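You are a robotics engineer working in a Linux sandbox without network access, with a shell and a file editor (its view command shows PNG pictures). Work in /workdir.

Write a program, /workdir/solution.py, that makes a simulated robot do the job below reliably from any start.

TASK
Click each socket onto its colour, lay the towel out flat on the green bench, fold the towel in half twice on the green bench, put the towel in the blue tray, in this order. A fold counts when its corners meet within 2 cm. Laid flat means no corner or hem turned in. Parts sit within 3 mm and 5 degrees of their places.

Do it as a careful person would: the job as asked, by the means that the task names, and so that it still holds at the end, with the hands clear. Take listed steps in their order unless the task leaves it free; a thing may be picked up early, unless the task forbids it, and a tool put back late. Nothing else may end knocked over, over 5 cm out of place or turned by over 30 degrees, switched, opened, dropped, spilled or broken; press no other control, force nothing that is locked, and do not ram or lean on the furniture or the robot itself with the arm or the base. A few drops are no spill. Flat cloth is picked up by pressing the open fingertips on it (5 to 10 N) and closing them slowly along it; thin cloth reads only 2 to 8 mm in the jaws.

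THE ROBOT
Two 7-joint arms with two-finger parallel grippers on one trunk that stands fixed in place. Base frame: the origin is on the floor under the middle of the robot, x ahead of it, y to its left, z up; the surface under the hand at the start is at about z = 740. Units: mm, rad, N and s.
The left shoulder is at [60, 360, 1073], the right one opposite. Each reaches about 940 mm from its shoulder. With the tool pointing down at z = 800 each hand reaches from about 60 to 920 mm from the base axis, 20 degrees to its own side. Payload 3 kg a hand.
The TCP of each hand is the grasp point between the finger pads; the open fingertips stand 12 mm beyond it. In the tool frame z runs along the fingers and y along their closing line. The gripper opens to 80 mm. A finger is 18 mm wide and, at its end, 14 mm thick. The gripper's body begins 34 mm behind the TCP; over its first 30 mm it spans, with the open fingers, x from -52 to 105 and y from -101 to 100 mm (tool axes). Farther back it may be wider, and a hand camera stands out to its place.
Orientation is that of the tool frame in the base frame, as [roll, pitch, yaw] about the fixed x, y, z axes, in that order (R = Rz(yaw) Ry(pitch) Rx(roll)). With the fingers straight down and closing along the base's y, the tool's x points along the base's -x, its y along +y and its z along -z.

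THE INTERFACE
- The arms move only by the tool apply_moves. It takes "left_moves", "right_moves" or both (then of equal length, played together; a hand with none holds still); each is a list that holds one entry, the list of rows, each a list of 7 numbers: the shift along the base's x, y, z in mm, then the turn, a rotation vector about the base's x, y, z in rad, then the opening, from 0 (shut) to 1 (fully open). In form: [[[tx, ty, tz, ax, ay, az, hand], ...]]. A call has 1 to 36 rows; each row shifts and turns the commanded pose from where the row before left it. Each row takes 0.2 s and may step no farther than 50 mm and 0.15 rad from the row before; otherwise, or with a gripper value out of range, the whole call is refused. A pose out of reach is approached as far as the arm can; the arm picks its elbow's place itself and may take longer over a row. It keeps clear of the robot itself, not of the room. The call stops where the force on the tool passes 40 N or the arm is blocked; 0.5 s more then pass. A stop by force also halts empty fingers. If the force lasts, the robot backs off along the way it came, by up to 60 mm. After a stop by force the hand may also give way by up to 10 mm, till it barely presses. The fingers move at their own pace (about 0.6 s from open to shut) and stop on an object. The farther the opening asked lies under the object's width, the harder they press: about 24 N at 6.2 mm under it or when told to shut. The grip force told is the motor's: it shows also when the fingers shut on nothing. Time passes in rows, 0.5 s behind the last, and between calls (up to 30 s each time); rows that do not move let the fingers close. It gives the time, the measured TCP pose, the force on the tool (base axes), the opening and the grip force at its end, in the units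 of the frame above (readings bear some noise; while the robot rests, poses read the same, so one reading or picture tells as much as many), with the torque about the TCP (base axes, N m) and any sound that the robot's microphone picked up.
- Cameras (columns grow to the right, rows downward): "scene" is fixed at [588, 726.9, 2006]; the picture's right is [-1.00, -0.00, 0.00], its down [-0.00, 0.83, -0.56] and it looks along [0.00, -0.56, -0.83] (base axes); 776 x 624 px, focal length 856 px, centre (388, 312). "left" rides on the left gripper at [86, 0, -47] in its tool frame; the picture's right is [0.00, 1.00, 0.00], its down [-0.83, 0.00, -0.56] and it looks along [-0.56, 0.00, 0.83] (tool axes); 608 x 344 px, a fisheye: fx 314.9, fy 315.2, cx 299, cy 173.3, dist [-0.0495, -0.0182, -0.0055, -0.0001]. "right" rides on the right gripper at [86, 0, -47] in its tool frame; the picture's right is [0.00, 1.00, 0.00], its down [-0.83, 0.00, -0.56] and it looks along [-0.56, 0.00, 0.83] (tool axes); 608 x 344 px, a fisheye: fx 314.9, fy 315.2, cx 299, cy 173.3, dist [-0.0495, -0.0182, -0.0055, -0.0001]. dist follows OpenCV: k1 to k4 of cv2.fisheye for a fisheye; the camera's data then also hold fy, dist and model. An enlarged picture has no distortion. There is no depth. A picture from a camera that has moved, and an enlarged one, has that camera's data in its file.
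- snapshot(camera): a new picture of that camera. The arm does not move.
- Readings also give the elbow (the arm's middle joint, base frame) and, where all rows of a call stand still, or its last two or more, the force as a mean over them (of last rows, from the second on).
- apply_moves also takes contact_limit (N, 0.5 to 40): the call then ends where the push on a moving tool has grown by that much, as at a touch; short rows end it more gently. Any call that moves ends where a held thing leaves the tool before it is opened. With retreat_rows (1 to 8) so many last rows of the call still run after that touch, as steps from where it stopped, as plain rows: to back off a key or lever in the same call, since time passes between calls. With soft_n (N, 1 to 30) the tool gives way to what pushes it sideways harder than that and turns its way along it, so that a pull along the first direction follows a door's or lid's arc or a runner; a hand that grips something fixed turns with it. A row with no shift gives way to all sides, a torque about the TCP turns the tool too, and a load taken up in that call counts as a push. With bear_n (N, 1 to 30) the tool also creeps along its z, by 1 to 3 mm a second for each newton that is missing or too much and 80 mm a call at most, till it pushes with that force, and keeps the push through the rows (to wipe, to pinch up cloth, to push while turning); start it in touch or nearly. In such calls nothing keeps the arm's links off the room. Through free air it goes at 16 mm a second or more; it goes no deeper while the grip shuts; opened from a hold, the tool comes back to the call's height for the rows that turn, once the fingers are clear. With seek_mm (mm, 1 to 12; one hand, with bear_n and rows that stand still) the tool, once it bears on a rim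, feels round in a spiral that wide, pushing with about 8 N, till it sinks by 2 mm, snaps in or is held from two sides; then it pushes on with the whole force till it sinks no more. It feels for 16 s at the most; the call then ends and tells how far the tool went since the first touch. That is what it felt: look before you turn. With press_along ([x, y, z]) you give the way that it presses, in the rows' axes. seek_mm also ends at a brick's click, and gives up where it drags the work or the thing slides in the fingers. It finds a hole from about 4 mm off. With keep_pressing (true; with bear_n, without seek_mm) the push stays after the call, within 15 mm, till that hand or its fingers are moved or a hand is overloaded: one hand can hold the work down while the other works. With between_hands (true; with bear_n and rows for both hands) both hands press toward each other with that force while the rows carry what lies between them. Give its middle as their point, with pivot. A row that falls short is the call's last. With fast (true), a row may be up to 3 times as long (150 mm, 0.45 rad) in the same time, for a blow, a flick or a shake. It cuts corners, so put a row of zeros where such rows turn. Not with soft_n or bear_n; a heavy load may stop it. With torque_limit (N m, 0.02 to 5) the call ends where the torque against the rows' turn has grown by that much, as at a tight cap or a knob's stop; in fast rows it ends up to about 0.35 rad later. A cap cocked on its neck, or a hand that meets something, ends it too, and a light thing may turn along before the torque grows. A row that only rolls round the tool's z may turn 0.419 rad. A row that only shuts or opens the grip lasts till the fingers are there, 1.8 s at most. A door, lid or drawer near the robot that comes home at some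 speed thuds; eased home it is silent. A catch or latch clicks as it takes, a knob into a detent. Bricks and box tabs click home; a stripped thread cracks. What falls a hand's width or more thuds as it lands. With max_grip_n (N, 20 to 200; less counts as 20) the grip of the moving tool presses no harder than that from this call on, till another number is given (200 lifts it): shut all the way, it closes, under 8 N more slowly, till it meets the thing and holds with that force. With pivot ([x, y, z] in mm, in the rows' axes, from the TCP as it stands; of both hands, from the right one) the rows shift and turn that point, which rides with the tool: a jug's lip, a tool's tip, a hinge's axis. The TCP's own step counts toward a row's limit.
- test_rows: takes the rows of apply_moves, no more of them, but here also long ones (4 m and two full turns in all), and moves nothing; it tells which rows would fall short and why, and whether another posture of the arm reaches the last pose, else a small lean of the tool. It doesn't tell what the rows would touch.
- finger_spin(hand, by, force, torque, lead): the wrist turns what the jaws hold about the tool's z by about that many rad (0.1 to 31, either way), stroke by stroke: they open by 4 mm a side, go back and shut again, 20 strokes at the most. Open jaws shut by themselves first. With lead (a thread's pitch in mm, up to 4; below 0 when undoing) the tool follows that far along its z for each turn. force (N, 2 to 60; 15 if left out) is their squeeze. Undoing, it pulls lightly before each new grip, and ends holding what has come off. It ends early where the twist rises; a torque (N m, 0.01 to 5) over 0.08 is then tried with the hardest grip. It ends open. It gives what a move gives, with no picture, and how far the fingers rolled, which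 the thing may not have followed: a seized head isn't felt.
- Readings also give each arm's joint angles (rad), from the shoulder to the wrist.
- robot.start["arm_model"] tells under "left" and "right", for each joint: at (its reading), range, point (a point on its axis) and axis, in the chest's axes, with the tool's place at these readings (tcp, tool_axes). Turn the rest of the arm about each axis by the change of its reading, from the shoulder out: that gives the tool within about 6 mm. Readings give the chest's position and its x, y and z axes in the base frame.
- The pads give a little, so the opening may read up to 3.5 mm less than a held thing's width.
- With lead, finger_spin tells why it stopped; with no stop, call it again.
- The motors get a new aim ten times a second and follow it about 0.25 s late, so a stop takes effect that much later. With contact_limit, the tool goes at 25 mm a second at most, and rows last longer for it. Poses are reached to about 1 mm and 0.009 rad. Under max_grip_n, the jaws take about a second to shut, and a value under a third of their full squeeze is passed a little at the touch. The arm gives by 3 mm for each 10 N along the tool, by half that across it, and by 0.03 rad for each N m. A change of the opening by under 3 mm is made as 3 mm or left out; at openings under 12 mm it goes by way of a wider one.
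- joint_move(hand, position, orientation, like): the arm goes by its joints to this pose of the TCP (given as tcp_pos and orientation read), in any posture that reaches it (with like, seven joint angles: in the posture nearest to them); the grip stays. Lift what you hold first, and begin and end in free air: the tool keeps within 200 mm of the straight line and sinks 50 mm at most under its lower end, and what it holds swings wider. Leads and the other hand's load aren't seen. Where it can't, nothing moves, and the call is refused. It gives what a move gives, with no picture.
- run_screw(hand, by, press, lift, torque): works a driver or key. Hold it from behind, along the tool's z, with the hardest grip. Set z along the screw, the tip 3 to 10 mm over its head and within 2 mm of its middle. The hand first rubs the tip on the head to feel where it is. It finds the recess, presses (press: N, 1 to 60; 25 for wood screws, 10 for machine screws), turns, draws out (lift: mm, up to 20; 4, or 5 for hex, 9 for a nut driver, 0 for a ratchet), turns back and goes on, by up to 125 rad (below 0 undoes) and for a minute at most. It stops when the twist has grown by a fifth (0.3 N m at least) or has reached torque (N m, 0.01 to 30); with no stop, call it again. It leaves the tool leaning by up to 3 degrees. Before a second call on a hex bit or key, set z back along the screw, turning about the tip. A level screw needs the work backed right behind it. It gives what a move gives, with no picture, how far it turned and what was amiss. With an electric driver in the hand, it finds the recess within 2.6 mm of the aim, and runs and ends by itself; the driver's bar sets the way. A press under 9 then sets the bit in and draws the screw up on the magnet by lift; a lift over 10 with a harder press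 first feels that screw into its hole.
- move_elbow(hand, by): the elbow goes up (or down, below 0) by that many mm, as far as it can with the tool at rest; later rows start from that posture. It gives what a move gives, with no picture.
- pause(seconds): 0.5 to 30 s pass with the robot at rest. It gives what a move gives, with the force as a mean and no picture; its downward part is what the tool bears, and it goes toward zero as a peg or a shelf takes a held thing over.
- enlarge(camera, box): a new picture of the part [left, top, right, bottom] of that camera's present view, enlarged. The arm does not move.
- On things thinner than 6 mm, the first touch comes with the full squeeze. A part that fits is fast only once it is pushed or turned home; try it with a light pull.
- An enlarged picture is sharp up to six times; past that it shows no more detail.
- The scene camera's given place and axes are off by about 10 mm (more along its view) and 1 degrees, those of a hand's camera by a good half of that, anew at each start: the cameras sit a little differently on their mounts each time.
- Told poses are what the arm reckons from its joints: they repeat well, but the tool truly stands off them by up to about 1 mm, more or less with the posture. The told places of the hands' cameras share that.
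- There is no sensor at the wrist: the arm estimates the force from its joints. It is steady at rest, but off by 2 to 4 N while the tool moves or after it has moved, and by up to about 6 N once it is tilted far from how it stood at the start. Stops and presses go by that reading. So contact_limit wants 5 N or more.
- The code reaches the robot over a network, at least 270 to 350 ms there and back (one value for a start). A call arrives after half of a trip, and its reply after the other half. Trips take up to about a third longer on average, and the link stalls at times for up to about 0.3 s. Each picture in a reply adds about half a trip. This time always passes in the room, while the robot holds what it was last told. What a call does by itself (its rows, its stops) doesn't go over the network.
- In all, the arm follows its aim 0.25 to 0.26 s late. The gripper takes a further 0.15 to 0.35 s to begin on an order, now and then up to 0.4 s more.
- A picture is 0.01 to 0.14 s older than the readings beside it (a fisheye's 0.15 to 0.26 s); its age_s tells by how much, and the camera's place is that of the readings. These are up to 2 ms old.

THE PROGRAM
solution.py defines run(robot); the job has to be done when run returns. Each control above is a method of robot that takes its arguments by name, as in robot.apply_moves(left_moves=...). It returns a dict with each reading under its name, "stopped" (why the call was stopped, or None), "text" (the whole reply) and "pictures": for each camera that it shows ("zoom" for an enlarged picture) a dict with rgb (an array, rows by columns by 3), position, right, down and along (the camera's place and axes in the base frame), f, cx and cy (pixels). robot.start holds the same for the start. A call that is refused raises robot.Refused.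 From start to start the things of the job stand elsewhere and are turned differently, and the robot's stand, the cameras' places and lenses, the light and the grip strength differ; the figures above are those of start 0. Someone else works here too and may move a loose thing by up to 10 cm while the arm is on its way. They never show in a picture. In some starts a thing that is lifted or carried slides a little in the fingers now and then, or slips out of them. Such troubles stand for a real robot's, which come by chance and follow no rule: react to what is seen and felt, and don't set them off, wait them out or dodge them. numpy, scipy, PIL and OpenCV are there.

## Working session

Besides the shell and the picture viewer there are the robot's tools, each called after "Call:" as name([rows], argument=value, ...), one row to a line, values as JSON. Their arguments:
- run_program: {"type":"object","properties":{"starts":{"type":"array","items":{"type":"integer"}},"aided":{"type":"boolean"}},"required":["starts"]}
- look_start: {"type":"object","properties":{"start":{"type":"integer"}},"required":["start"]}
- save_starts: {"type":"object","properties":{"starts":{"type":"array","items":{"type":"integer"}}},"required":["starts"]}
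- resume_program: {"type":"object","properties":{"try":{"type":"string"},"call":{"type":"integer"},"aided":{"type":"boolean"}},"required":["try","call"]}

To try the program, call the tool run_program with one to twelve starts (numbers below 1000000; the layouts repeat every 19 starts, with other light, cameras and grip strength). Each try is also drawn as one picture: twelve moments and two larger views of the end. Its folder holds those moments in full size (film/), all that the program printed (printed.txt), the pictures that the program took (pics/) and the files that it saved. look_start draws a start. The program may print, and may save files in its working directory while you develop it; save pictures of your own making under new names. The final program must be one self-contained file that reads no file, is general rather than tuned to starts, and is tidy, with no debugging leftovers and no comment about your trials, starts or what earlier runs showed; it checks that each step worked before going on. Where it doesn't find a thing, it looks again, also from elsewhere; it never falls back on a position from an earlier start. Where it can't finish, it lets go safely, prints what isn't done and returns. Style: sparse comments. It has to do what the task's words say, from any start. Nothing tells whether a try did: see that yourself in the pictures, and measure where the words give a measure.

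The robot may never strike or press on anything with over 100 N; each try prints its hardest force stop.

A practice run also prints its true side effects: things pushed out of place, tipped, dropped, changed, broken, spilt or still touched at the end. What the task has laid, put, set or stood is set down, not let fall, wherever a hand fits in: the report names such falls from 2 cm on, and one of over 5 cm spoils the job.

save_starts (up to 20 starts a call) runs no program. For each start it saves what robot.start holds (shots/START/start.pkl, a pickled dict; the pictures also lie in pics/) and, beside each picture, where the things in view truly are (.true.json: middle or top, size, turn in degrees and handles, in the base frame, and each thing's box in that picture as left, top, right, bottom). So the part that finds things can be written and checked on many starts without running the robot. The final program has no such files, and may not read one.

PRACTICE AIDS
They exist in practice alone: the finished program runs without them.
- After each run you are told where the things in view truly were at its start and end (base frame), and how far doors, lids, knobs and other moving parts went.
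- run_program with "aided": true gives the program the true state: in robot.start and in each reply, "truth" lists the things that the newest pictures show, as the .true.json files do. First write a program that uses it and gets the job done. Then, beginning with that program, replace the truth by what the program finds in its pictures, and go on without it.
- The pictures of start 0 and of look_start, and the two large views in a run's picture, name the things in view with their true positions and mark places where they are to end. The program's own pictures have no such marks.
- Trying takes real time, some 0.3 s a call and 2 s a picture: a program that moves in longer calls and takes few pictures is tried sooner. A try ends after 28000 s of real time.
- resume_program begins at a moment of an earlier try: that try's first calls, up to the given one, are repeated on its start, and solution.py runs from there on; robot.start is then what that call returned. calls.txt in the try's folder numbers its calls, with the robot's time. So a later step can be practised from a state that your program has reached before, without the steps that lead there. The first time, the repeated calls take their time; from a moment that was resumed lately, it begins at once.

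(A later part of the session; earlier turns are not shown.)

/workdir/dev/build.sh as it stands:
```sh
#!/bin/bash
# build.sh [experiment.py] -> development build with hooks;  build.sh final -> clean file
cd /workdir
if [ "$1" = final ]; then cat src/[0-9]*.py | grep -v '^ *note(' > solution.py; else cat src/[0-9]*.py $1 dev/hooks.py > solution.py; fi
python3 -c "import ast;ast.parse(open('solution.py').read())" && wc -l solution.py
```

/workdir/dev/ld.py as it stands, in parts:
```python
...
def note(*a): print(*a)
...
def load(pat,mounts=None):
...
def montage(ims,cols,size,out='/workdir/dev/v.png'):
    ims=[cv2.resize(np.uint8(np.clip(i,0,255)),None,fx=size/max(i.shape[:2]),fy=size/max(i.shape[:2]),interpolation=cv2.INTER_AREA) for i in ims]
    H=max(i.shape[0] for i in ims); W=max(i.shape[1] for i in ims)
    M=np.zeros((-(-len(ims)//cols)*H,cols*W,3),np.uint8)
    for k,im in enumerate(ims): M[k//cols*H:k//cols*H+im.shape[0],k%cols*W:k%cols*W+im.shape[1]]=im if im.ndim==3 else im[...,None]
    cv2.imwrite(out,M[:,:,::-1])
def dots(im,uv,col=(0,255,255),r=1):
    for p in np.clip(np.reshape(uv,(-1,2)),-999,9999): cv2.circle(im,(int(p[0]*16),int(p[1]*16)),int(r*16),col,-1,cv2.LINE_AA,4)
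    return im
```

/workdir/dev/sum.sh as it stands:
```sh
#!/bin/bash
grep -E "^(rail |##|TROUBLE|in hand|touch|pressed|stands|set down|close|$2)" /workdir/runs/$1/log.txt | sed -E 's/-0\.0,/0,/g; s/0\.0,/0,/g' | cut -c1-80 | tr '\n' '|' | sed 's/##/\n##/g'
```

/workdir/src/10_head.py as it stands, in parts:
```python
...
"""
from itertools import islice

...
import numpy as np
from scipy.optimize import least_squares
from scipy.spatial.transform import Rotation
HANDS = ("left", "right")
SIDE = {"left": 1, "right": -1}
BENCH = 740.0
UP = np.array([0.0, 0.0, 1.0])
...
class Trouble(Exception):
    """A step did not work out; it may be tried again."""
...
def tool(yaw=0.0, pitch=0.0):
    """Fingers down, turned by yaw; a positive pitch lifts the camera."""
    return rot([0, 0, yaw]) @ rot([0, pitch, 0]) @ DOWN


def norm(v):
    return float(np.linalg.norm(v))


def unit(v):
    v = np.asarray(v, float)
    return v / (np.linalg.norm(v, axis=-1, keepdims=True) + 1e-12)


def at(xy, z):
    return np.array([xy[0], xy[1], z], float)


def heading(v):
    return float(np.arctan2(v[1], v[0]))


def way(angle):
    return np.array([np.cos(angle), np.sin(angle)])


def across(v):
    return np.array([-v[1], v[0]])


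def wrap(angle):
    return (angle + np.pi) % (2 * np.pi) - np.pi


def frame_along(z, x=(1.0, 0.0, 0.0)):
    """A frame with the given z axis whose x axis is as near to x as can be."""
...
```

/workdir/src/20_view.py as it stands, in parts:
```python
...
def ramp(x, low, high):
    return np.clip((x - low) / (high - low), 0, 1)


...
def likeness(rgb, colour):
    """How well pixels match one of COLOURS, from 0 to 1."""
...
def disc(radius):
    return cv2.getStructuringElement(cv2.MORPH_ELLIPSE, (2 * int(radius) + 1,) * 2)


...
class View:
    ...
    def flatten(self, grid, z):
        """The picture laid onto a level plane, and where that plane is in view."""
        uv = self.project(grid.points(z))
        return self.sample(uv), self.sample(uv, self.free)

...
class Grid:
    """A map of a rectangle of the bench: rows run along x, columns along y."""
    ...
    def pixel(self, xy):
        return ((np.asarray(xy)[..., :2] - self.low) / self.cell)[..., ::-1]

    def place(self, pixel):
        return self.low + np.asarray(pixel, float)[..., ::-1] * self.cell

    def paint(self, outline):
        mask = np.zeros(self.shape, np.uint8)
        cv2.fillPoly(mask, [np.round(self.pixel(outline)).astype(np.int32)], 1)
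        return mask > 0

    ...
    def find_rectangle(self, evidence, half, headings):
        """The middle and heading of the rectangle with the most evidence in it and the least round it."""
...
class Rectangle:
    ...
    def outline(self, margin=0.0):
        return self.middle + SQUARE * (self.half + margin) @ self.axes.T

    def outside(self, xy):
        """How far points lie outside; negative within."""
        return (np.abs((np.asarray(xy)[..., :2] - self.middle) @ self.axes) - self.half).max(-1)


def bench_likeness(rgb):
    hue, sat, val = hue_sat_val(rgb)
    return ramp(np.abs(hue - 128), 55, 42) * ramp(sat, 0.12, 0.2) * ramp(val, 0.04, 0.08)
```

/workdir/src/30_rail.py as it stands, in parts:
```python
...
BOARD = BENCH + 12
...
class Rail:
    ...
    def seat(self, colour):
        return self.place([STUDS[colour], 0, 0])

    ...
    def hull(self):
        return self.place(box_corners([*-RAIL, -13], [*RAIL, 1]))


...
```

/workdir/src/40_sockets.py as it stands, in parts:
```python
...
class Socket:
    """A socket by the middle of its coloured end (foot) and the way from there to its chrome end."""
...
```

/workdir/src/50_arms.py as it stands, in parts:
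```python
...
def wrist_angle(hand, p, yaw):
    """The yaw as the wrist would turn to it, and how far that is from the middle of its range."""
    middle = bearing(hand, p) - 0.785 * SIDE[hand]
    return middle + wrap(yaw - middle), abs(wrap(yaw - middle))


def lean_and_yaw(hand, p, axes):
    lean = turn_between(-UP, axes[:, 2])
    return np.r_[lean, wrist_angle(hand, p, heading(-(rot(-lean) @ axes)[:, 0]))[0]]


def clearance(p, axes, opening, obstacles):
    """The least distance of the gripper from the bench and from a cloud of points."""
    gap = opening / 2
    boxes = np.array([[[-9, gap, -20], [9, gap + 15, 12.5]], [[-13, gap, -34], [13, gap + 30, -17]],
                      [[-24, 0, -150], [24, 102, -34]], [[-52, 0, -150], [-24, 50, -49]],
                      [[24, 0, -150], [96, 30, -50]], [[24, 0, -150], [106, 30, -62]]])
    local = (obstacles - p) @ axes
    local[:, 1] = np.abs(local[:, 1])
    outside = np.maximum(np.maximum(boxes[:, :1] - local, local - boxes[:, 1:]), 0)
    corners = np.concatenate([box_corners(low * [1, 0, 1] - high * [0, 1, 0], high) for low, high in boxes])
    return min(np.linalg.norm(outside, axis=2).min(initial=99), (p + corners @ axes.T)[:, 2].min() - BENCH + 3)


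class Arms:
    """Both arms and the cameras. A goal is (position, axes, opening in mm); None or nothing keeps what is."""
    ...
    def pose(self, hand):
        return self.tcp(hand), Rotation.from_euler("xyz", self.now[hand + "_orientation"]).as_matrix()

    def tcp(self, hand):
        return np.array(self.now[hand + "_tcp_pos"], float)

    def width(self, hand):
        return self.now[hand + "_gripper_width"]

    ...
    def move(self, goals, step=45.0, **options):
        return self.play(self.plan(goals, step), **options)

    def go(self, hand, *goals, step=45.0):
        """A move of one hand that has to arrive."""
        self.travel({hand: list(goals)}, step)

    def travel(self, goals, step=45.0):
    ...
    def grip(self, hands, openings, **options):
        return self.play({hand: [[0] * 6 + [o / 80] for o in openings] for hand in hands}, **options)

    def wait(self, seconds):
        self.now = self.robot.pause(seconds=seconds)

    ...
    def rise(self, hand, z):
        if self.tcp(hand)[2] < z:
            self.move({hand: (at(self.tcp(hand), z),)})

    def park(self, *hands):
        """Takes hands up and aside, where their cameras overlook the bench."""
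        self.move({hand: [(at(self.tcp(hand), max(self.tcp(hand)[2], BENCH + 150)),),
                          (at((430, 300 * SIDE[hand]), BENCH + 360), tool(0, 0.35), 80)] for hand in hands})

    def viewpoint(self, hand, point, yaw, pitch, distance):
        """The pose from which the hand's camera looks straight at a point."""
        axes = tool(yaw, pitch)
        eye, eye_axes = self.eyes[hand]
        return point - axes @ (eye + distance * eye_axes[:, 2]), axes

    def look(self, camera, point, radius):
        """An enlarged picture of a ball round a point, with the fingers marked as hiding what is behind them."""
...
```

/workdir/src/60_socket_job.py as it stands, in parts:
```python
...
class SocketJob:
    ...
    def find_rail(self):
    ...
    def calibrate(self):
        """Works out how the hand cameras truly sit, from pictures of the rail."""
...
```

```bash
cd /workdir; python3 - <<'EOF'
import re
s=open('src/50_arms.py').read()
s=s.replace('''def clearance(p, axes, opening, obstacles):''','''def skeleton(hand, p, axes):
    """Balls (x, y, z, radius) that stand for an arm with its elbow up, and how far its wrist is from its shoulder."""
    shoulder = np.array([60.0, 360 * SIDE[hand], 1073])
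    flange = p - 207 * axes[:, 2]
    wrist = flange + 88 * unit(np.cross(axes[:, 2], np.cross(shoulder - flange, axes[:, 2])))
    span = norm(wrist - shoulder)
    along = np.clip((span ** 2 + 327 ** 2 - 393 ** 2) / (2 * span), -327, 327)
    frame = frame_along(wrist - shoulder, UP)
    elbow = shoulder + frame @ [np.sqrt(327 ** 2 - along ** 2), 0, along]
    limbs = ((p + axes @ [0, -75, -65], p + axes @ [0, 75, -65], 32), (p, p + axes @ [85, 0, -80], 30),
             (p - 130 * axes[:, 2], p - 230 * axes[:, 2], 55), (flange, wrist, 62), (wrist, elbow, 72), (elbow, shoulder, 70))
    return np.concatenate([np.c_[np.linspace(a, b, 8), [radius] * 8] for a, b, radius in limbs]), span


def in_reach(hand, p, axes):
    return 228 < skeleton(hand, p, axes)[1] < 703


def arms_apart(poses):
    """The least distance between the arms at these poses."""
    a, b = (skeleton(hand, *poses[hand][:2])[0] for hand in HANDS)
    return (np.linalg.norm(a[:, None, :3] - b[:, :3], axis=2) - a[:, 3:] - b[:, 3]).min()


def clearance(p, axes, opening, obstacles):''')
s=s.replace('''(at((430, 300 * SIDE[hand]), BENCH + 360), tool(0, 0.35), 80)] for hand in hands})''','''(at((400, 560 * SIDE[hand]), BENCH + 330), tool(), 80)] for hand in hands})''')
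s=s.replace('''"""Takes hands up and aside, where their cameras overlook the bench."""''','''"""Takes hands up and aside, out of each other's way."""''')
open('src/50_arms.py','w').write(s)
EOF
cat > src/70_cloth.py <<'EOF'
# ---------------------------------------------------------------- seeing the towel

CLOTH = BENCH + 1.5


def cloth_evidence(rgb):
    """Positive on the red towel, negative on the green bench and the blue tray."""
    r, g, b = np.moveaxis(rgb, -1, 0)
    red = np.clip((r - np.maximum(g, b)) / (r + g + 12) / 0.08, -1, 1)
    return np.where(red > 0, red * ramp((g - b) / (r - b + 6), 0.45, 0.3), red)


def largest_part(mask):
    outlines = cv2.findContours(np.uint8(mask), cv2.RETR_EXTERNAL, cv2.CHAIN_APPROX_NONE)[0]
    return max(outlines, key=cv2.contourArea)[:, 0] if outlines else np.zeros((1, 2), np.int32)


def even_outline(points):
    """A closed outline, anticlockwise and smoothed, with a point to each mm."""
    points = gaussian_filter1d(points, 1.5, axis=0, mode="wrap")
    if cv2.contourArea(np.float32(points), True) < 0:
        points = points[::-1]
    points = np.r_[points, points[:1]]
    run = np.r_[0, np.cumsum(np.linalg.norm(np.diff(points, axis=0), axis=1))]
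    return np.column_stack([np.interp(np.arange(0, run[-1] + 1e-9), run, points[:, k]) for k in (0, 1)])


class Tip:
    """A place where the towel sticks out."""

    def __init__(self, xy, inward, angle):
        self.xy, self.inward, self.angle = xy, inward, angle


class Towel:
    """The towel's footprint: what all views agree that it covers."""

    def __init__(self, views, middle, z=CLOTH):
        self.views = views
        self.grid = grid = Grid(middle - 380, middle + 380, 1.0)
        self.maps = [view.flatten(grid, z) for view in views]
        self.evidence = np.array([np.where(free > 0.9, cloth_evidence(rgb), np.nan) for rgb, free in self.maps])
        covered = (self.evidence > 0.5).any(0) & ~(self.evidence < 0).any(0)
        self.outline = even_outline(grid.place(largest_part(cv2.morphologyEx(np.uint8(covered), cv2.MORPH_OPEN, disc(1)))))
        self.mask = grid.paint(self.outline)
        self.area = float(self.mask.sum())
        self.middle = grid.xy[self.mask].mean(0)

    def tips(self):
        ahead, behind = (unit(np.roll(self.outline, n, 0) - self.outline) for n in (-22, 22))
        angle = (np.arctan2(behind[:, 1], behind[:, 0]) - np.arctan2(ahead[:, 1], ahead[:, 0])) % (2 * np.pi)
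        found = []
        for k in np.flatnonzero((angle == minimum_filter1d(angle, 41, mode="wrap")) & (angle < 2.6)):
            near = self.grid.xy[self.mask & (np.linalg.norm(self.grid.xy - self.outline[k], axis=2) < 45)]
            found.append(Tip(self.outline[k], unit(near.mean(0) - self.outline[k]), angle[k]))
        return found

    def box(self):
        middle, size, degrees = cv2.minAreaRect(np.float32(self.outline))
        return Rectangle(middle, np.radians(degrees), np.array(size) / 2)


EOF
sed -i 's/^from scipy.optimize import least_squares/from scipy.ndimage import gaussian_filter1d, minimum_filter1d\nfrom scipy.optimize import least_squares/; s/^from itertools import islice/from itertools import islice, permutations, product/' src/10_head.py
cat > src/80_towel_job.py <<'EOF'
# ---------------------------------------------------------------- spreading and folding the towel

TRAY = np.array([130.0, 130.0])
RIM = BENCH + 30
TOUCH = BENCH + 14
HANG = BENCH + 365
INSET, PINCH = 28.0, 40.0


class TowelJob:
    def __init__(self, arms, rail, board):
        self.arms = arms
        self.left_limit = np.r_[rail.outline(), board.outline()][:, 1].min()
        sockets = [Socket(c, rail.seat(c), rail.up).hull(2) for c in range(8)]
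        self.obstacles = np.concatenate(sockets + [np.linspace(rail.hull()[:4], rail.hull()[4:], 40).reshape(-1, 3),
                                                   board.rim(BOARD)])
        self.near_edge = self.right_edge = self.middle = self.tray = self.tray_home = None

    # -- the tray

    def overlook(self, xy):
        arms = self.arms
        p, axes = arms.viewpoint("right", at(xy, BENCH), 0.9, 0.4, 430)
        arms.move({"right": [(at(arms.tcp("right"), max(arms.tcp("right")[2], BENCH + 150)),), (p, axes, 80)]})
        return arms.look("right", at(xy, BENCH), 520)

    def find_tray(self, xy):
        for shift in ((0, 0), (0, -200), (200, 0), (0, 300)):
            spot = np.array(xy) + shift
            for _ in range(3):
                view = self.overlook(spot)
                grid = Grid(spot - 420, spot + 420, 3.0)
                rgb, free = view.flatten(grid, RIM)
                tray, score = grid.find_rectangle((likeness(rgb, 5) - bench_likeness(rgb)) * free, TRAY,
                                                  np.radians(np.arange(-45, 45, 1.0)))
                note("tray", tray.middle, tray.angle * 57.3, score)
                if score < 0.25:
                    break
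                if norm(tray.middle - spot) < 90 and score > 0.5:
                    self.tray = tray
                    return view
                spot = tray.middle
        raise Trouble("the tray was not found")

    def make_room(self):
        """Measures the bench and slides the tray aside, to leave room for the whole towel."""
        self.arms.park("left")
        view = self.find_tray((520, self.left_limit - 520))
        grid = Grid([100, -1100], [900, self.left_limit], 3.0)
        bench = grid.place(largest_part(bench_likeness(view.flatten(grid, BENCH)[0]) > 0.5))
        self.near_edge, self.right_edge = np.percentile(bench, 3, axis=0)
        self.middle = np.array([self.near_edge + 215, self.left_limit - 250])
        self.tray_home = self.tray
        sides = self.tray.outline()[:, 1]
        shift = min(sides.max() - (self.left_limit - 510), sides.min() - self.right_edge + 20)
        note("bench", self.near_edge, self.right_edge, self.left_limit, shift)
        if shift > 25:
            self.slide_tray(self.tray.middle - [0, shift])

    def slide_tray(self, goal):
        arms, tray = self.arms, self.tray
        shift = at(goal - tray.middle, 0)
        walls = [(at(tray.middle + normal * (TRAY[0] - 2), RIM - 6), tool(heading(normal) + turn))
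                 for normal in np.r_[tray.axes.T, -tray.axes.T] for turn in (np.pi / 2, -np.pi / 2)]
        p, axes = min(walls, key=lambda w: abs(skeleton("right", w[0] + shift / 2, w[1])[1] - 520) / 50
                      + wrist_angle("right", w[0], lean_and_yaw("right", *w)[3])[1])
        arms.go("right", (p + 120 * UP, axes, 36), (p + 30 * UP,))
        if arms.move({"right": (p,)}, step=5, contact_limit=9):
            raise Trouble("the fingers met something at the tray")
        arms.grip(["right"], [0] * 3)
        arms.move({"right": (p + shift + UP,)}, step=20)
        arms.grip(["right"], [24])
        arms.rise("right", RIM + 100)
        self.find_tray(goal)

    # -- the towel

    def survey(self, middle=None):
        arms, views = self.arms, []
        middle = self.middle if middle is None else middle
        for far in HANDS:
            goals = {}
            for hand in HANDS:
                p, axes = arms.viewpoint(hand, at(self.middle, BENCH), -SIDE[hand] * (2.36 if hand == far else 0.9), 0, 500)
                goals[hand] = [(at(arms.tcp(hand), max(arms.tcp(hand)[2], BENCH + 120)),), (p, axes, 80)]
            arms.move(goals)
            views += [arms.look(hand, at(middle, BENCH), 330) for hand in HANDS]
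        return Towel(views, middle)

    def pinch(self, poses, opening=PINCH):
        arms = self.arms
        arms.travel({h: [(at(arms.tcp(h), max(arms.tcp(h)[2], BENCH + 120)),), (at(p, BENCH + 120), axes, opening), (at(p, TOUCH + 12),)]
                     for h, (p, axes) in poses.items()})
        arms.move({h: (at(p, TOUCH + 1),) for h, (p, _) in poses.items()}, step=5, contact_limit=9)
        arms.grip(poses, [opening, *np.arange(opening, 0, -8), 0, 0, 0], bear_n=6)
        if min(arms.now[h + "_grip_force"] for h in poses) < 12:
            arms.grip(poses, [0] * 4)
        note("pinched", [arms.width(h) for h in poses])

    def unpinch(self, hands, opening=PINCH, press=4):
        arms = self.arms
        arms.move({h: (at(arms.tcp(h), TOUCH + 2),) for h in hands}, step=5, contact_limit=9)
        arms.grip(hands, [0, *np.arange(8, opening + 1, 8), opening], **({"bear_n": press} if press else {}))
        arms.move({h: [(at(arms.tcp(h), TOUCH + 25),), (at(arms.tcp(h), BENCH + 120),)] for h in hands}, step=25)

    def holds(self, hand, tip):
        """The poses in which a hand can pinch a tip."""
        p = at(tip.xy + INSET * tip.inward, TOUCH)
        poses = [(p, tool(heading(tip.inward) + turn), turn) for turn in (0, np.pi)]
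        return [(p, axes, turn) for p, axes, turn in poses if in_reach(hand, p, axes)
                and wrist_angle(hand, p, heading(tip.inward) + turn)[1] < 2.7
                and clearance(p + 8 * UP, axes, PINCH, self.obstacles + 8 * UP) > 8]

    def plan_spread(self, towel, tips):
        """How to take two tips, one to a hand: the poses at the pinch, the final axes, and the way to lay along x."""
        line = tips["left"].xy - tips["right"].xy
        swing = wrap(np.pi / 2 - heading(line))
        if abs(swing) > 1.9:
            return None
        lay = 1 if (towel.middle - tips["right"].xy) @ across(line) > 0 else -1
        choices = {hand: [] for hand in HANDS}
        for hand, tip in tips.items():
            turn = swing + wrap(heading([-lay, -SIDE[hand]]) - heading(tip.inward) - swing)
            for p, axes, flip in self.holds(hand, tip):
                yaw = wrist_angle(hand, p, heading(tip.inward) + flip)[0] + turn
                end = at(self.middle + [0, 150 * SIDE[hand]], HANG)
                if abs(wrist_angle(hand, end, yaw)[0] - yaw) < 0.1 and wrist_angle(hand, end, yaw)[1] < 2.45:
                    choices[hand].append((p, axes, tool(yaw)))
        for pair in product(*choices.values()):
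            if arms_apart(dict(zip(HANDS, pair))) > 35:
                return dict(zip(HANDS, pair)), lay
        return None

    def abreast(self, x, span, z, axes=None):
        return {h: (np.array([x, self.middle[1] + SIDE[h] * span / 2, z]), axes and axes[h]) for h in HANDS}

    def follow(self, *stations, step=45.0):
        return self.arms.move({h: [station[h] for station in stations] for h in HANDS}, step)

    def farthest(self, span, z):
        return next(x for x in np.arange(self.near_edge + 480, 0, -5.0)
                    if all(in_reach(h, pose[0], tool()) for h, pose in self.abreast(x, span, z).items()))

    def spread(self, holds, lay):
        """Lifts the towel by two places, pulls it taut and drags it down onto the bench."""
        arms = self.arms
        self.pinch({h: hold[:2] for h, hold in holds.items()})
        if min(arms.width(h) for h in HANDS) < 0.8:
            self.unpinch(HANDS, press=0)
            raise Trouble("the fingers missed the towel")
        span = max(norm(holds["left"][0] - holds["right"][0]) - 15, 230)
        axes = {h: hold[2] for h, hold in holds.items()}
        self.follow({h: (at(hold[0], BENCH + 130),) for h, hold in holds.items()}, self.abreast(self.middle[0], span, HANG, axes))
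        arms.move(self.abreast(self.middle[0], 470, HANG), step=5, contact_limit=5)
        span = norm(arms.tcp("left") - arms.tcp("right")) - 10
        note("taut", span, [arms.width(h) for h in HANDS])
        self.peek("hang")
        near = self.near_edge + 55
        start, end = (self.farthest(span, HANG), near) if lay < 0 else (near + 10, near + 350)
        self.follow(self.abreast(start, span, HANG))
        arms.wait(1.0)
        self.follow(self.abreast(start, span, HANG - 15), self.abreast(end - 25 * lay, span, TOUCH + 22),
                    self.abreast(end, span, TOUCH + 8), step=30)
        self.unpinch(HANDS, press=self.press)
        return span


EOF
python3 - <<'EOF'
s=open('/workdir/src/20_view.py').read()
s=s.replace('''    def outside(self, xy):''','''    def rim(self, z):
        corners = self.outline()
        return np.array([at(xy, z) for xy in np.linspace(corners, np.roll(corners, 1, 0), 50).reshape(-1, 2)])

    def outside(self, xy):''')
open('/workdir/src/20_view.py','w').write(s)
EOF
cat > dev/x4.py <<'EOF'
def corners_truth(arms):
    t=[t for t in arms.robot.truth if t['name']=='towel'][0]
    return np.array(t['own_corners']), t['lies_open'], t['top_z']
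def peek(self, name):
    self.arms.look('scene', at(self.middle, 900), 330); note(name, *corners_truth(self.arms))
TowelJob.peek=peek
def prepare(robot):
    arms=Arms(robot); sj=SocketJob(arms); sj.find_rail(); sj.calibrate()
    job=TowelJob(arms,sj.rail,sj.board); job.make_room()
    return arms,job
def run(robot):
    arms,job=prepare(robot)
    rng=np.random.default_rng(int(abs(arms.mounts['left'][0])*1e5)); job.press=int(rng.choice([0,4])); note('PRESS',job.press)
    for n in range(5):
        towel=job.survey(); C,op,top=corners_truth(arms); tips=towel.tips(); b=towel.box()
        for t in tips:
            d=np.linalg.norm(C[:,:2]-t.xy,axis=1); t.label=d.argmin() if d.min()<18 else None
        note('STATE',n,'open',op,'top',top,'area',towel.area/345**2,'box',2*b.half,[t.label for t in tips],C)
        if n==4 or (op>0.97 and n>1): break
        pairs=[]
        for a,c in permutations(tips,2):
            d=norm(a.xy-c.xy); k=(a.label is not None)+(c.label is not None)
            v=k+d/400+(0 if k<2 else (2 if (a.label-c.label)%2 else -1.6))+0.3*(a.xy-c.xy)[1]/d
            if d>170: pairs.append((v,a,c))
        for v,a,c in sorted(pairs,key=lambda p:-p[0]):
            plan=job.plan_spread(towel,{'left':a,'right':c})
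            note('  pair',v,a.label,c.label,a.xy,c.xy,bool(plan))
            if plan: break
        if not plan: note('NO PLAN'); break
        note('##',a.label,c.label,plan[1])
        try: job.spread(*plan)
        except Trouble as e: note('TROUBLE',e)
EOF
dev/build.sh dev/x4.py; python3 - <<'EOF'
exec(open('/workdir/dev/ld.py').read())
for hand,p in (('left',[600,360,754]),('left',[845,360,754]),('left',[330,360,754]),('left',[820,360,1100])):
    print(skeleton(hand,np.array(p,float),tool())[1])
print(skeleton('left',np.array([473.6,296.7,1005.2]),tool())[0][-8], arms_apart({'left':(np.array([400,0,754.]),tool(-.8)),'right':(np.array([400,-250,754.]),tool(.8))}),arms_apart({'left':(np.array([400,0,754.]),tool(-1.57)),'right':(np.array([400,-150,754.]),tool(1.57))}))
EOF
```

```text
1445 solution.py
465.6694106337673
705.9412156830058
213.70072531463276
711.5757162804252
[  45.18  362.27 1399.66   70.  ] 81.49399359792517 26.0
```

Call:
run_program(starts=[0,2,4,7,8,12], aided=true)

```text
start 0: the program ran to its end; ended at 214 s after 105 calls; force stops 0; side effects: towel tray was pushed out of place; picture: runs/012_start0/film.png
truly, at the start (base frame, mm): socket rail middle [511.0, 109.0, 763.0], turned 93.0 degrees; banded socket middle [442.0, 174.0, 768.0], turned 19.0 degrees; banded socket middle [523.0, 249.0, 768.0], turned -172.0 degrees; banded socket middle [349.0, 233.0, 768.0], turned 80.0 degrees; banded socket middle [554.0, 168.0, 768.0], turned 155.0 degrees; banded socket middle [617.0, 246.0, 768.0], turned 58.0 degrees; banded socket middle [310.0, 221.0, 768.0], turned -10.0 degrees; banded socket middle [373.0, 178.0, 768.0], turned -160.0 degrees; banded socket middle [299.0, 295.0, 754.0], turned -175.0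 degrees; towel middle [445.0, -216.0, 759.0], its own corners [[482.0, -239.0, 741.0], [529.0, -127.0, 743.0], [366.0, -178.0, 741.0], [393.0, -355.0, 748.0]], 29% lying open; green bench top [670.0, -160.0, 740.0], turned -90.0 degrees; towel tray top [487.0, -468.0, 744.0], turned -84.0 degrees; socket board middle [467.0, 175.0, 746.0], turned -90.0 degrees; blue tray middle [487.0, -468.0, 755.0], turned -84.0 degrees
truly, at the end (base frame, mm): socket rail middle [511.0, 109.0, 763.0], turned 93.0 degrees; banded socket middle [442.0, 174.0, 768.0], turned 19.0 degrees; banded socket middle [523.0, 249.0, 768.0], turned -172.0 degrees; banded socket middle [349.0, 233.0, 768.0], turned 80.0 degrees; banded socket middle [554.0, 168.0, 768.0], turned 155.0 degrees; banded socket middle [617.0, 246.0, 768.0], turned 58.0 degrees; banded socket middle [310.0, 221.0, 768.0], turned -10.0 degrees; banded socket middle [373.0, 178.0, 768.0], turned -160.0 degrees; banded socket middle [299.0, 295.0, 754.0], turned -175.0 degrees; towel middle [648.0, -146.0, 751.0], its own corners [[519.0, -141.0, 741.0], [693.0, -15.0, 790.0], [527.0, -108.0, 741.0], [667.0, -399.0, 754.0]], 28% lying open; green bench top [670.0, -160.0, 740.0], turned -90.0 degrees; towel tray top [485.0, -576.0, 744.0], turned -83.0 degrees; socket board middle [467.0, 175.0, 746.0], turned -90.0 degrees

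start 2: the program ran to its end; ended at 191 s after 84 calls; force stops 0; side effects: towel tray was pushed out of place; picture: runs/012_start2/film.png
truly, at the start (base frame, mm): socket rail middle [572.0, 67.0, 762.0], turned -97.0 degrees; banded socket middle [508.0, 159.0, 768.0], turned -169.0 degrees; banded socket middle [552.0, 249.0, 768.0], turned 40.0 degrees; banded socket middle [368.0, 245.0, 768.0], turned -154.0 degrees; banded socket middle [513.0, 227.0, 768.0], turned 58.0 degrees; banded socket middle [471.0, 163.0, 768.0], turned -65.0 degrees; banded socket middle [306.0, 188.0, 768.0], turned -114.0 degrees; banded socket middle [423.0, 287.0, 753.0], turned -1.0 degrees; banded socket middle [363.0, 138.0, 768.0], turned 154.0 degrees; towel middle [466.0, -168.0, 760.0], its own corners [[490.0, -194.0, 741.0], [544.0, -95.0, 750.0], [424.0, -86.0, 741.0], [405.0, -312.0, 769.0]], 28% lying open; green bench top [670.0, -160.0, 740.0], turned -90.0 degrees; towel tray top [447.0, -415.0, 744.0], turned -91.0 degrees; socket board middle [469.0, 167.0, 746.0], turned -91.0 degrees; blue tray middle [447.0, -415.0, 755.0], turned -91.0 degrees
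truly, at the end (base frame, mm): socket rail middle [572.0, 67.0, 762.0], turned -97.0 degrees; banded socket middle [508.0, 159.0, 768.0], turned -169.0 degrees; banded socket middle [552.0, 249.0, 768.0], turned 40.0 degrees; banded socket middle [368.0, 245.0, 768.0], turned -154.0 degrees; banded socket middle [513.0, 227.0, 768.0], turned 58.0 degrees; banded socket middle [471.0, 163.0, 768.0], turned -65.0 degrees; banded socket middle [306.0, 188.0, 768.0], turned -114.0 degrees; banded socket middle [423.0, 287.0, 753.0], turned -1.0 degrees; banded socket middle [363.0, 138.0, 768.0], turned 154.0 degrees; towel middle [492.0, -406.0, 755.0], its own corners [[432.0, -442.0, 760.0], [460.0, -291.0, 741.0], [371.0, -445.0, 741.0], [685.0, -465.0, 741.0]], 32% lying open; green bench top [670.0, -160.0, 740.0], turned -90.0 degrees; towel tray top [447.0, -619.0, 744.0], turned -91.0 degrees; socket board middle [469.0, 167.0, 746.0], turned -91.0 degrees

start 4: the program ran to its end; ended at 241 s after 114 calls; force stops 0; side effects: towel tray was pushed out of place; picture: runs/012_start4/film.png
truly, at the start (base frame, mm): socket rail middle [569.0, 243.0, 763.0], turned -87.0 degrees; banded socket middle [532.0, 304.0, 768.0], turned 173.0 degrees; banded socket middle [628.0, 431.0, 748.0], turned 1.0 degrees; banded socket middle [425.0, 311.0, 768.0], turned -70.0 degrees; banded socket middle [446.0, 351.0, 768.0], turned -159.0 degrees; banded socket middle [721.0, 376.0, 768.0], turned -176.0 degrees; banded socket middle [406.0, 359.0, 768.0], turned -88.0 degrees; banded socket middle [606.0, 336.0, 768.0], turned -67.0 degrees; banded socket middle [547.0, 383.0, 768.0], turned 80.0 degrees; towel middle [607.0, -27.0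, 760.0], its own corners [[644.0, -54.0, 741.0], [656.0, 58.0, 755.0], [557.0, 36.0, 741.0], [592.0, -166.0, 741.0]], 25% lying open; green bench top [770.0, -10.0, 740.0], turned -90.0 degrees; towel tray top [612.0, -366.0, 744.0], turned -97.0 degrees; socket board middle [566.0, 301.0, 746.0], turned -87.0 degrees; blue tray middle [612.0, -366.0, 755.0], turned -97.0 degrees
truly, at the end (base frame, mm): socket rail middle [569.0, 243.0, 763.0], turned -87.0 degrees; banded socket middle [532.0, 304.0, 768.0], turned 173.0 degrees; banded socket middle [628.0, 431.0, 748.0], turned 1.0 degrees; banded socket middle [425.0, 311.0, 768.0], turned -70.0 degrees; banded socket middle [446.0, 351.0, 768.0], turned -159.0 degrees; banded socket middle [721.0, 376.0, 768.0], turned -176.0 degrees; banded socket middle [406.0, 359.0, 768.0], turned -88.0 degrees; banded socket middle [606.0, 336.0, 768.0], turned -67.0 degrees; banded socket middle [547.0, 383.0, 768.0], turned 80.0 degrees; towel middle [555.0, -97.0, 743.0], its own corners [[668.0, -245.0, 741.0], [764.0, 42.0, 741.0], [401.0, 115.0, 745.0], [414.0, -212.0, 741.0]], 80% lying open; green bench top [770.0, -10.0, 740.0], turned -90.0 degrees; towel tray top [612.0, -465.0, 744.0], turned -97.0 degrees; socket board middle [566.0, 301.0, 746.0], turned -87.0 degrees
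solution.py:1153: RuntimeWarning: divide by zero encountered in divide
  return np.where(red > 0, red * ramp((g - b) / (r - b + 6), 0.45, 0.3), red)

start 7: the program ran to its end; ended at 228 s after 101 calls; force stops 0; side effects: towel tray was pushed out of place; picture: runs/012_start7/film.png
truly, at the start (base frame, mm): socket rail middle [557.0, 156.0, 763.0], turned -97.0 degrees; banded socket middle [556.0, 210.0, 768.0], turned 107.0 degrees; banded socket middle [682.0, 209.0, 768.0], turned -20.0 degrees; banded socket middle [636.0, 276.0, 768.0], turned 40.0 degrees; banded socket middle [676.0, 288.0, 768.0], turned -67.0 degrees; banded socket middle [722.0, 249.0, 768.0], turned -139.0 degrees; banded socket middle [627.0, 209.0, 768.0], turned -10.0 degrees; banded socket middle [399.0, 252.0, 768.0], turned -150.0 degrees; banded socket middle [548.0, 288.0, 768.0], turned 127.0 degrees; towel middle [534.0, -50.0, 761.0], its own corners [[547.0, -87.0, 741.0], [635.0, -8.0, 742.0], [557.0, 22.0, 741.0], [451.0, -161.0, 743.0]], 21% lying open; green bench top [770.0, -110.0, 740.0], turned -90.0 degrees; towel tray top [578.0, -475.0, 744.0], turned -117.0 degrees; socket board middle [565.0, 214.0, 746.0], turned -97.0 degrees; blue tray middle [578.0, -475.0, 755.0], turned -117.0 degrees
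truly, at the end (base frame, mm): socket rail middle [557.0, 156.0, 763.0], turned -97.0 degrees; banded socket middle [491.0, 280.0, 768.0], turned 96.0 degrees; banded socket middle [682.0, 209.0, 768.0], turned -20.0 degrees; banded socket middle [636.0, 276.0, 768.0], turned 40.0 degrees; banded socket middle [676.0, 288.0, 768.0], turned -67.0 degrees; banded socket middle [722.0, 249.0, 768.0], turned -139.0 degrees; banded socket middle [627.0, 209.0, 768.0], turned -10.0 degrees; banded socket middle [399.0, 252.0, 768.0], turned -150.0 degrees; banded socket middle [548.0, 288.0, 768.0], turned 127.0 degrees; towel middle [542.0, -50.0, 756.0], its own corners [[552.0, -92.0, 741.0], [648.0, -3.0, 745.0], [561.0, 39.0, 741.0], [448.0, -161.0, 743.0]], 26% lying open; green bench top [770.0, -110.0, 740.0], turned -90.0 degrees; towel tray top [578.0, -581.0, 744.0], turned -117.0 degrees; socket board middle [565.0, 214.0, 746.0], turned -97.0 degrees

start 8: the program ran to its end; ended at 235 s after 112 calls; force stops 0; side effects: towel tray was pushed out of place; picture: runs/012_start8/film.png
truly, at the start (base frame, mm): socket rail middle [530.0, 171.0, 763.0], turned -86.0 degrees; banded socket middle [654.0, 311.0, 768.0], turned -67.0 degrees; banded socket middle [584.0, 243.0, 768.0], turned -169.0 degrees; banded socket middle [455.0, 341.0, 749.0], turned 173.0 degrees; banded socket middle [523.0, 311.0, 768.0], turned 80.0 degrees; banded socket middle [414.0, 241.0, 768.0], turned -178.0 degrees; banded socket middle [468.0, 245.0, 768.0], turned -106.0 degrees; banded socket middle [537.0, 247.0, 768.0], turned -105.0 degrees; banded socket middle [363.0, 229.0, 768.0], turned 33.0 degrees; towel middle [508.0, -52.0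, 761.0], its own corners [[525.0, -86.0, 741.0], [611.0, -30.0, 751.0], [531.0, 43.0, 741.0], [410.0, -160.0, 741.0]], 25% lying open; green bench top [720.0, -110.0, 740.0], turned -90.0 degrees; towel tray top [496.0, -450.0, 744.0], turned -96.0 degrees; socket board middle [526.0, 229.0, 746.0], turned -86.0 degrees; blue tray middle [496.0, -450.0, 755.0], turned -96.0 degrees
truly, at the end (base frame, mm): socket rail middle [530.0, 171.0, 763.0], turned -86.0 degrees; banded socket middle [654.0, 311.0, 768.0], turned -67.0 degrees; banded socket middle [584.0, 243.0, 768.0], turned -169.0 degrees; banded socket middle [455.0, 341.0, 749.0], turned 173.0 degrees; banded socket middle [523.0, 311.0, 768.0], turned 80.0 degrees; banded socket middle [414.0, 241.0, 768.0], turned -178.0 degrees; banded socket middle [468.0, 245.0, 768.0], turned -106.0 degrees; banded socket middle [537.0, 247.0, 768.0], turned -105.0 degrees; banded socket middle [363.0, 229.0, 768.0], turned 33.0 degrees; towel middle [478.0, -126.0, 743.0], its own corners [[654.0, -313.0, 741.0], [651.0, 62.0, 741.0], [324.0, 46.0, 741.0], [368.0, -290.0, 742.0]], 84% lying open; green bench top [720.0, -110.0, 740.0], turned -90.0 degrees; towel tray top [497.0, -525.0, 744.0], turned -96.0 degrees; socket board middle [526.0, 229.0, 746.0], turned -86.0 degrees

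start 12: the program ran to its end; ended at 217 s after 100 calls; force stops 0; side effects: towel tray was pushed out of place; picture: runs/012_start12/film.png
truly, at the start (base frame, mm): socket rail middle [565.0, 262.0, 763.0], turned -90.0 degrees; banded socket middle [462.0, 336.0, 768.0], turned 36.0 degrees; banded socket middle [661.0, 420.0, 756.0], turned 141.0 degrees; banded socket middle [523.0, 403.0, 768.0], turned -17.0 degrees; banded socket middle [564.0, 388.0, 768.0], turned 135.0 degrees; banded socket middle [674.0, 348.0, 768.0], turned -11.0 degrees; banded socket middle [501.0, 340.0, 768.0], turned 178.0 degrees; banded socket middle [592.0, 338.0, 768.0], turned 162.0 degrees; banded socket middle [474.0, 450.0, 754.0], turned 6.0 degrees; towel middle [560.0, 15.0, 761.0], its own corners [[579.0, -23.0, 741.0], [658.0, 60.0, 743.0], [544.0, 85.0, 741.0], [452.0, -111.0, 741.0]], 29% lying open; green bench top [770.0, -10.0, 740.0], turned -90.0 degrees; towel tray top [566.0, -374.0, 744.0], turned -56.0 degrees; socket board middle [565.0, 320.0, 746.0], turned -90.0 degrees; blue tray middle [566.0, -374.0, 755.0], turned -56.0 degrees
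truly, at the end (base frame, mm): socket rail middle [565.0, 262.0, 763.0], turned -90.0 degrees; banded socket middle [462.0, 336.0, 768.0], turned 36.0 degrees; banded socket middle [661.0, 420.0, 756.0], turned 141.0 degrees; banded socket middle [523.0, 403.0, 768.0], turned -17.0 degrees; banded socket middle [564.0, 388.0, 768.0], turned 135.0 degrees; banded socket middle [674.0, 348.0, 768.0], turned -11.0 degrees; banded socket middle [501.0, 340.0, 768.0], turned 178.0 degrees; banded socket middle [592.0, 338.0, 768.0], turned 162.0 degrees; banded socket middle [474.0, 450.0, 754.0], turned 6.0 degrees; towel middle [561.0, 11.0, 757.0], its own corners [[581.0, -26.0, 741.0], [654.0, 50.0, 745.0], [554.0, 95.0, 741.0], [443.0, -116.0, 741.0]], 28% lying open; green bench top [770.0, -10.0, 740.0], turned -90.0 degrees; towel tray top [565.0, -458.0, 744.0], turned -56.0 degrees; socket board middle [565.0, 320.0, 746.0], turned -90.0 degrees
solution.py:1153: RuntimeWarning: divide by zero encountered in divide
  return np.where(red > 0, red * ramp((g - b) / (r - b + 6), 0.45, 0.3), red)
```

```bash
cd /workdir; for s in 0 2 4 7 8 12; do echo == $s; grep -E "^(bench|PRESS|STATE|##|pinched|taut|TROUBLE|NO PLAN|real)" runs/012_start$s/log.txt | sed -E 's/\[\[.*//; s/None/-/g' | tr '\n' '|' | sed 's/STATE/\nSTATE/g'; echo; done; grep -A22 "^##" runs/012_start7/log.txt | head -14 | cut -c1-230
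```

```text
== 0
bench 250.00 -809.00 78.05 107.87|PRESS 4|
STATE 0 open 0.43 top 807.00 area 0.48 box [355.4,240.3] (3 - - - - - -) |## - 3 1|pinched (1.90 0.00)|TROUBLE the fingers missed the towel|
STATE 1 open 0.45 top 806.00 area 0.52 box [354.8,245.3] (3 - - - - - -) |## - 3 1|pinched (2.80 0.00)|TROUBLE the fingers missed the towel|
STATE 2 open 0.48 top 804.00 area 0.54 box [359.9,252.8] (3 - - - - - -) |## - 3 1|pinched (3.70 0.00)|TROUBLE the fingers missed the towel|
STATE 3 open 0.49 top 797.00 area 0.57 box [357.4,260.2] (3 - - - - - -) |## - 3 1|pinched (2.50 2.20)|taut 411.80 (2.50 2.20)|
STATE 4 open 0.28 top 790.00 area 0.32 box [427.7,182.2] (3 - - 2 0) |real time 291.29|
== 2
bench 253.00 -809.00 23.78 203.25|PRESS 4|
STATE 0 open 0.50 top 786.00 area 0.58 box [403.0,252.4] (- - - - 1 2) |## 1 - 1|pinched (0.00 0.00)|TROUBLE the fingers missed the towel|
STATE 1 open 0.51 top 787.00 area 0.59 box [403.1,265.4] (- - - - 1 2) |## 1 - 1|pinched (2.40 1.60)|taut 459.71 (0.00 1.60)|
STATE 2 open 0.32 top 796.00 area 0.35 box [336.5,197.6] (- 3 1 -) |NO PLAN|real time 250.84|
== 4
bench 355.00 -659.00 189.23 101.87|PRESS 0|
STATE 0 open 0.25 top 804.00 area 0.27 box [227.3,196.2] (- 3 - - - - - - 2 -) |## 2 3 -1|pinched (6.90 0.00)|TROUBLE the fingers missed the towel|
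STATE 1 open 0.28 top 799.00 area 0.31 box [247.7,207.3] (3 - - - - - 1 - 2) |## 2 3 -1|pinched (2.40 2.40)|taut 309.70 (2.40 2.70)|
STATE 2 open 0.88 top 771.00 area 1.03 box [356.7,376.7] (- 3 0 1 2) |## 2 3 -1|pinched (2.70 2.70)|taut 305.50 (2.70 2.70)|
STATE 3 open 0.81 top 771.00 area 0.95 box [348.3,373.8] (- 0 1 2) |## 1 0 1|pinched (0.00 3.30)|TROUBLE the fingers missed the towel|
STATE 4 open 0.80 top 771.00 area 0.94 box [337.3,373.7] (- - 1 2) |real time 334.75|
== 7
bench 352.00 -761.00 104.58 104.85|PRESS 4|
STATE 0 open 0.21 top 813.00 area 0.23 box [229.0,144.2] (3 - - - - 1 - -) |## - 3 1|pinched (7.70 0.00)|TROUBLE the fingers missed the towel|
STATE 1 open 0.23 top 800.00 area 0.25 box [226.4,161.1] (3 - - - - 2 -) |## 2 3 -1|pinched (2.40 0.00)|TROUBLE the fingers missed the towel|
STATE 2 open 0.24 top 797.00 area 0.26 box [242.3,166.7] (3 - - - 1 - - - -) |## - 3 -1|pinched (2.40 0.00)|TROUBLE the fingers missed the towel|
STATE 3 open 0.24 top 797.00 area 0.27 box [244.1,169.3] (3 - - 1 - 2 - -) |## 2 3 -1|pinched (2.10 0.00)|TROUBLE the fingers missed the towel|
STATE 4 open 0.26 top 796.00 area 0.28 box [247.8,174.9] (3 - - 1 - 2 -) |real time 356.93|
== 8
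bench 301.00 -761.00 130.94 72.88|PRESS 4|
STATE 0 open 0.25 top 809.00 area 0.27 box [232.7,177.6] (3 - - 1 - 2 -) |## 2 3 -1|pinched (7.00 0.00)|TROUBLE the fingers missed the towel|
STATE 1 open 0.28 top 802.00 area 0.32 box [239.4,199.6] (3 - - 1 - 2) |## 2 3 -1|pinched (3.00 0.00)|TROUBLE the fingers missed the towel|
STATE 2 open 0.30 top 799.00 area 0.33 box [245.4,204.0] (3 - - 1 - 2) |## 2 3 -1|pinched (2.90 2.20)|taut 315.90 (2.90 2.20)|
STATE 3 open 0.88 top 763.00 area 1.03 box [334.7,376.3] (3 - 0 1 2) |## 2 3 -1|pinched (3.00 2.90)|taut 303.80 (3.00 2.90)|
STATE 4 open 0.84 top 769.00 area 1.00 box [332.8,376.4] (- - 0 1 2) |real time 357.25|
== 12
bench 355.00 -659.00 234.00 83.47|PRESS 4|
STATE 0 open 0.29 top 805.00 area 0.33 box [250.2,206.8] (3 - - - - -) |## - 3 1|pinched (2.40 0.00)|TROUBLE the fingers missed the towel|
STATE 1 open 0.29 top 802.00 area 0.32 box [248.8,199.7] (3 - - - - -) |## - 3 -1|pinched (2.80 0.00)|TROUBLE the fingers missed the towel|
STATE 2 open 0.29 top 800.00 area 0.32 box [254.2,208.8] (3 - - - - -) |## - 3 -1|pinched (3.00 0.00)|TROUBLE the fingers missed the towel|
STATE 3 open 0.28 top 799.00 area 0.31 box [258.3,206.2] (3 - - - - - -) |## - 3 -1|pinched (3.00 0.00)|TROUBLE the fingers missed the towel|
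STATE 4 open 0.28 top 799.00 area 0.31 box [255.6,207.0] (3 - - - - - - -) |real time 282.55|
## None 3 1
  #51 t=101 13  (l [593.1,-3.3,766.6] (1 -1 0) 39.90 0) (r [462.3,-133.2,766.1] (-1 1 0) 39.90 0)  
  #52 t=102 3 {'contact_limit': 9} (l [593.7,-0.8,757.0] (1 0 5) 40.20 0) (r [462.2,-133.6,755.1] (-1 0 0) 39.90 0)  
  #53 t=111 9 {'bear_n': 6} (l [593.7,-1.2,756.8] (1 -1 6) 7.70 4) (r [463.3,-133.8,754.1] (-1 -1 6) 0.00 8)  
  #54 t=113 4  (l [593.7,-1.2,756.8] (1 -1 6) 7.70 4) (r [463.3,-133.8,754.1] (-1 -1 5) 0.00 8)  
pinched (7.70 0.00)
  #55 t=114 1 {'contact_limit': 9} (l [594.2,-1.6,756.3] (-1 0 9) 7.70 5) (r [463.1,-134.3,754.3] (0 0 3) 0.00 6)  
  #56 t=117 7  (l [594.2,-1.8,755.8] (1 -3 5) 39.50 0) (r [462.3,-133.8,754.3] (0 1 4) 40.20 0)  
  #57 t=119 5  (l [593.1,-0.6,856.3] (1 -1 -1) 39.50 0) (r [462.5,-134.5,858.4] (-2 1 1) 40.20 0)  
TROUBLE the fingers missed the towel
  #58 t=122 8  (l [705.4,-7.0,1106.6] (1 -1 0) 79.40 0) (r [445.9,-298.1,1106.3] (-1 0 1) 80.10 0)  
  #59 v023_survey left
  #60 v024_survey right
  #61 t=127 12  (l [445.6,6.3,1107.3] (1 -1 0) 79.40 0) (r [706.7,-283.7,1106.6] (0 0 1) 80.10 0)  
```

```bash
cd /workdir; cat >> dev/ld.py <<'EOF'
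def surveys(run):
    vs=load(run+'/v*_survey'); return [vs[i:i+4] for i in range(0,len(vs)-3,4)]
def tw(v): return [t for t in v.truth if t['name']=='towel'][0]
def mid_of(vs):
    return np.mean([(v.p+v.axes[:,2]*(BENCH-v.p[2])/v.axes[2,2])[:2] for v in vs],0)
def draw(T,k=0,r=260,marks=True):
    im=np.uint8(T.maps[k][0]).copy(); g=T.grid
    if marks:
        dots(im,g.pixel(T.outline[::6]),(255,255,255),0.7)
        for t in T.tips(): dots(im,g.pixel(t.xy),(255,255,0),2.5)
        if T.views[-1].truth:
            for n,c in enumerate(tw(T.views[-1])['own_corners']):
                u=g.pixel(np.array(c)); cv2.circle(im,(int(u[0]),int(u[1])),7,(0,255,255),1)
    u=np.clip(g.pixel(T.box().middle).astype(int),r,760-r)
    return im[u[1]-r:u[1]+r,u[0]-r:u[0]+r][::-1,::-1].copy()
EOF
python3 - <<'EOF'
exec(open('/workdir/dev/ld.py').read())
ims=[]
for s,ks in ((0,(0,3,4)),(2,(0,2)),(4,(0,2,3,4)),(7,(0,)),(8,(3,4))):
    S=surveys(f'012_start{s}')
    for k in ks:
        T=Towel(S[k],mid_of(S[k])); im=draw(T,r=230); cv2.putText(im,f'{s}/{k}',(5,20),0,.7,(255,255,255),2); ims.append(im)
montage(ims,4,460)
EOF
```

```text
(no output)
```

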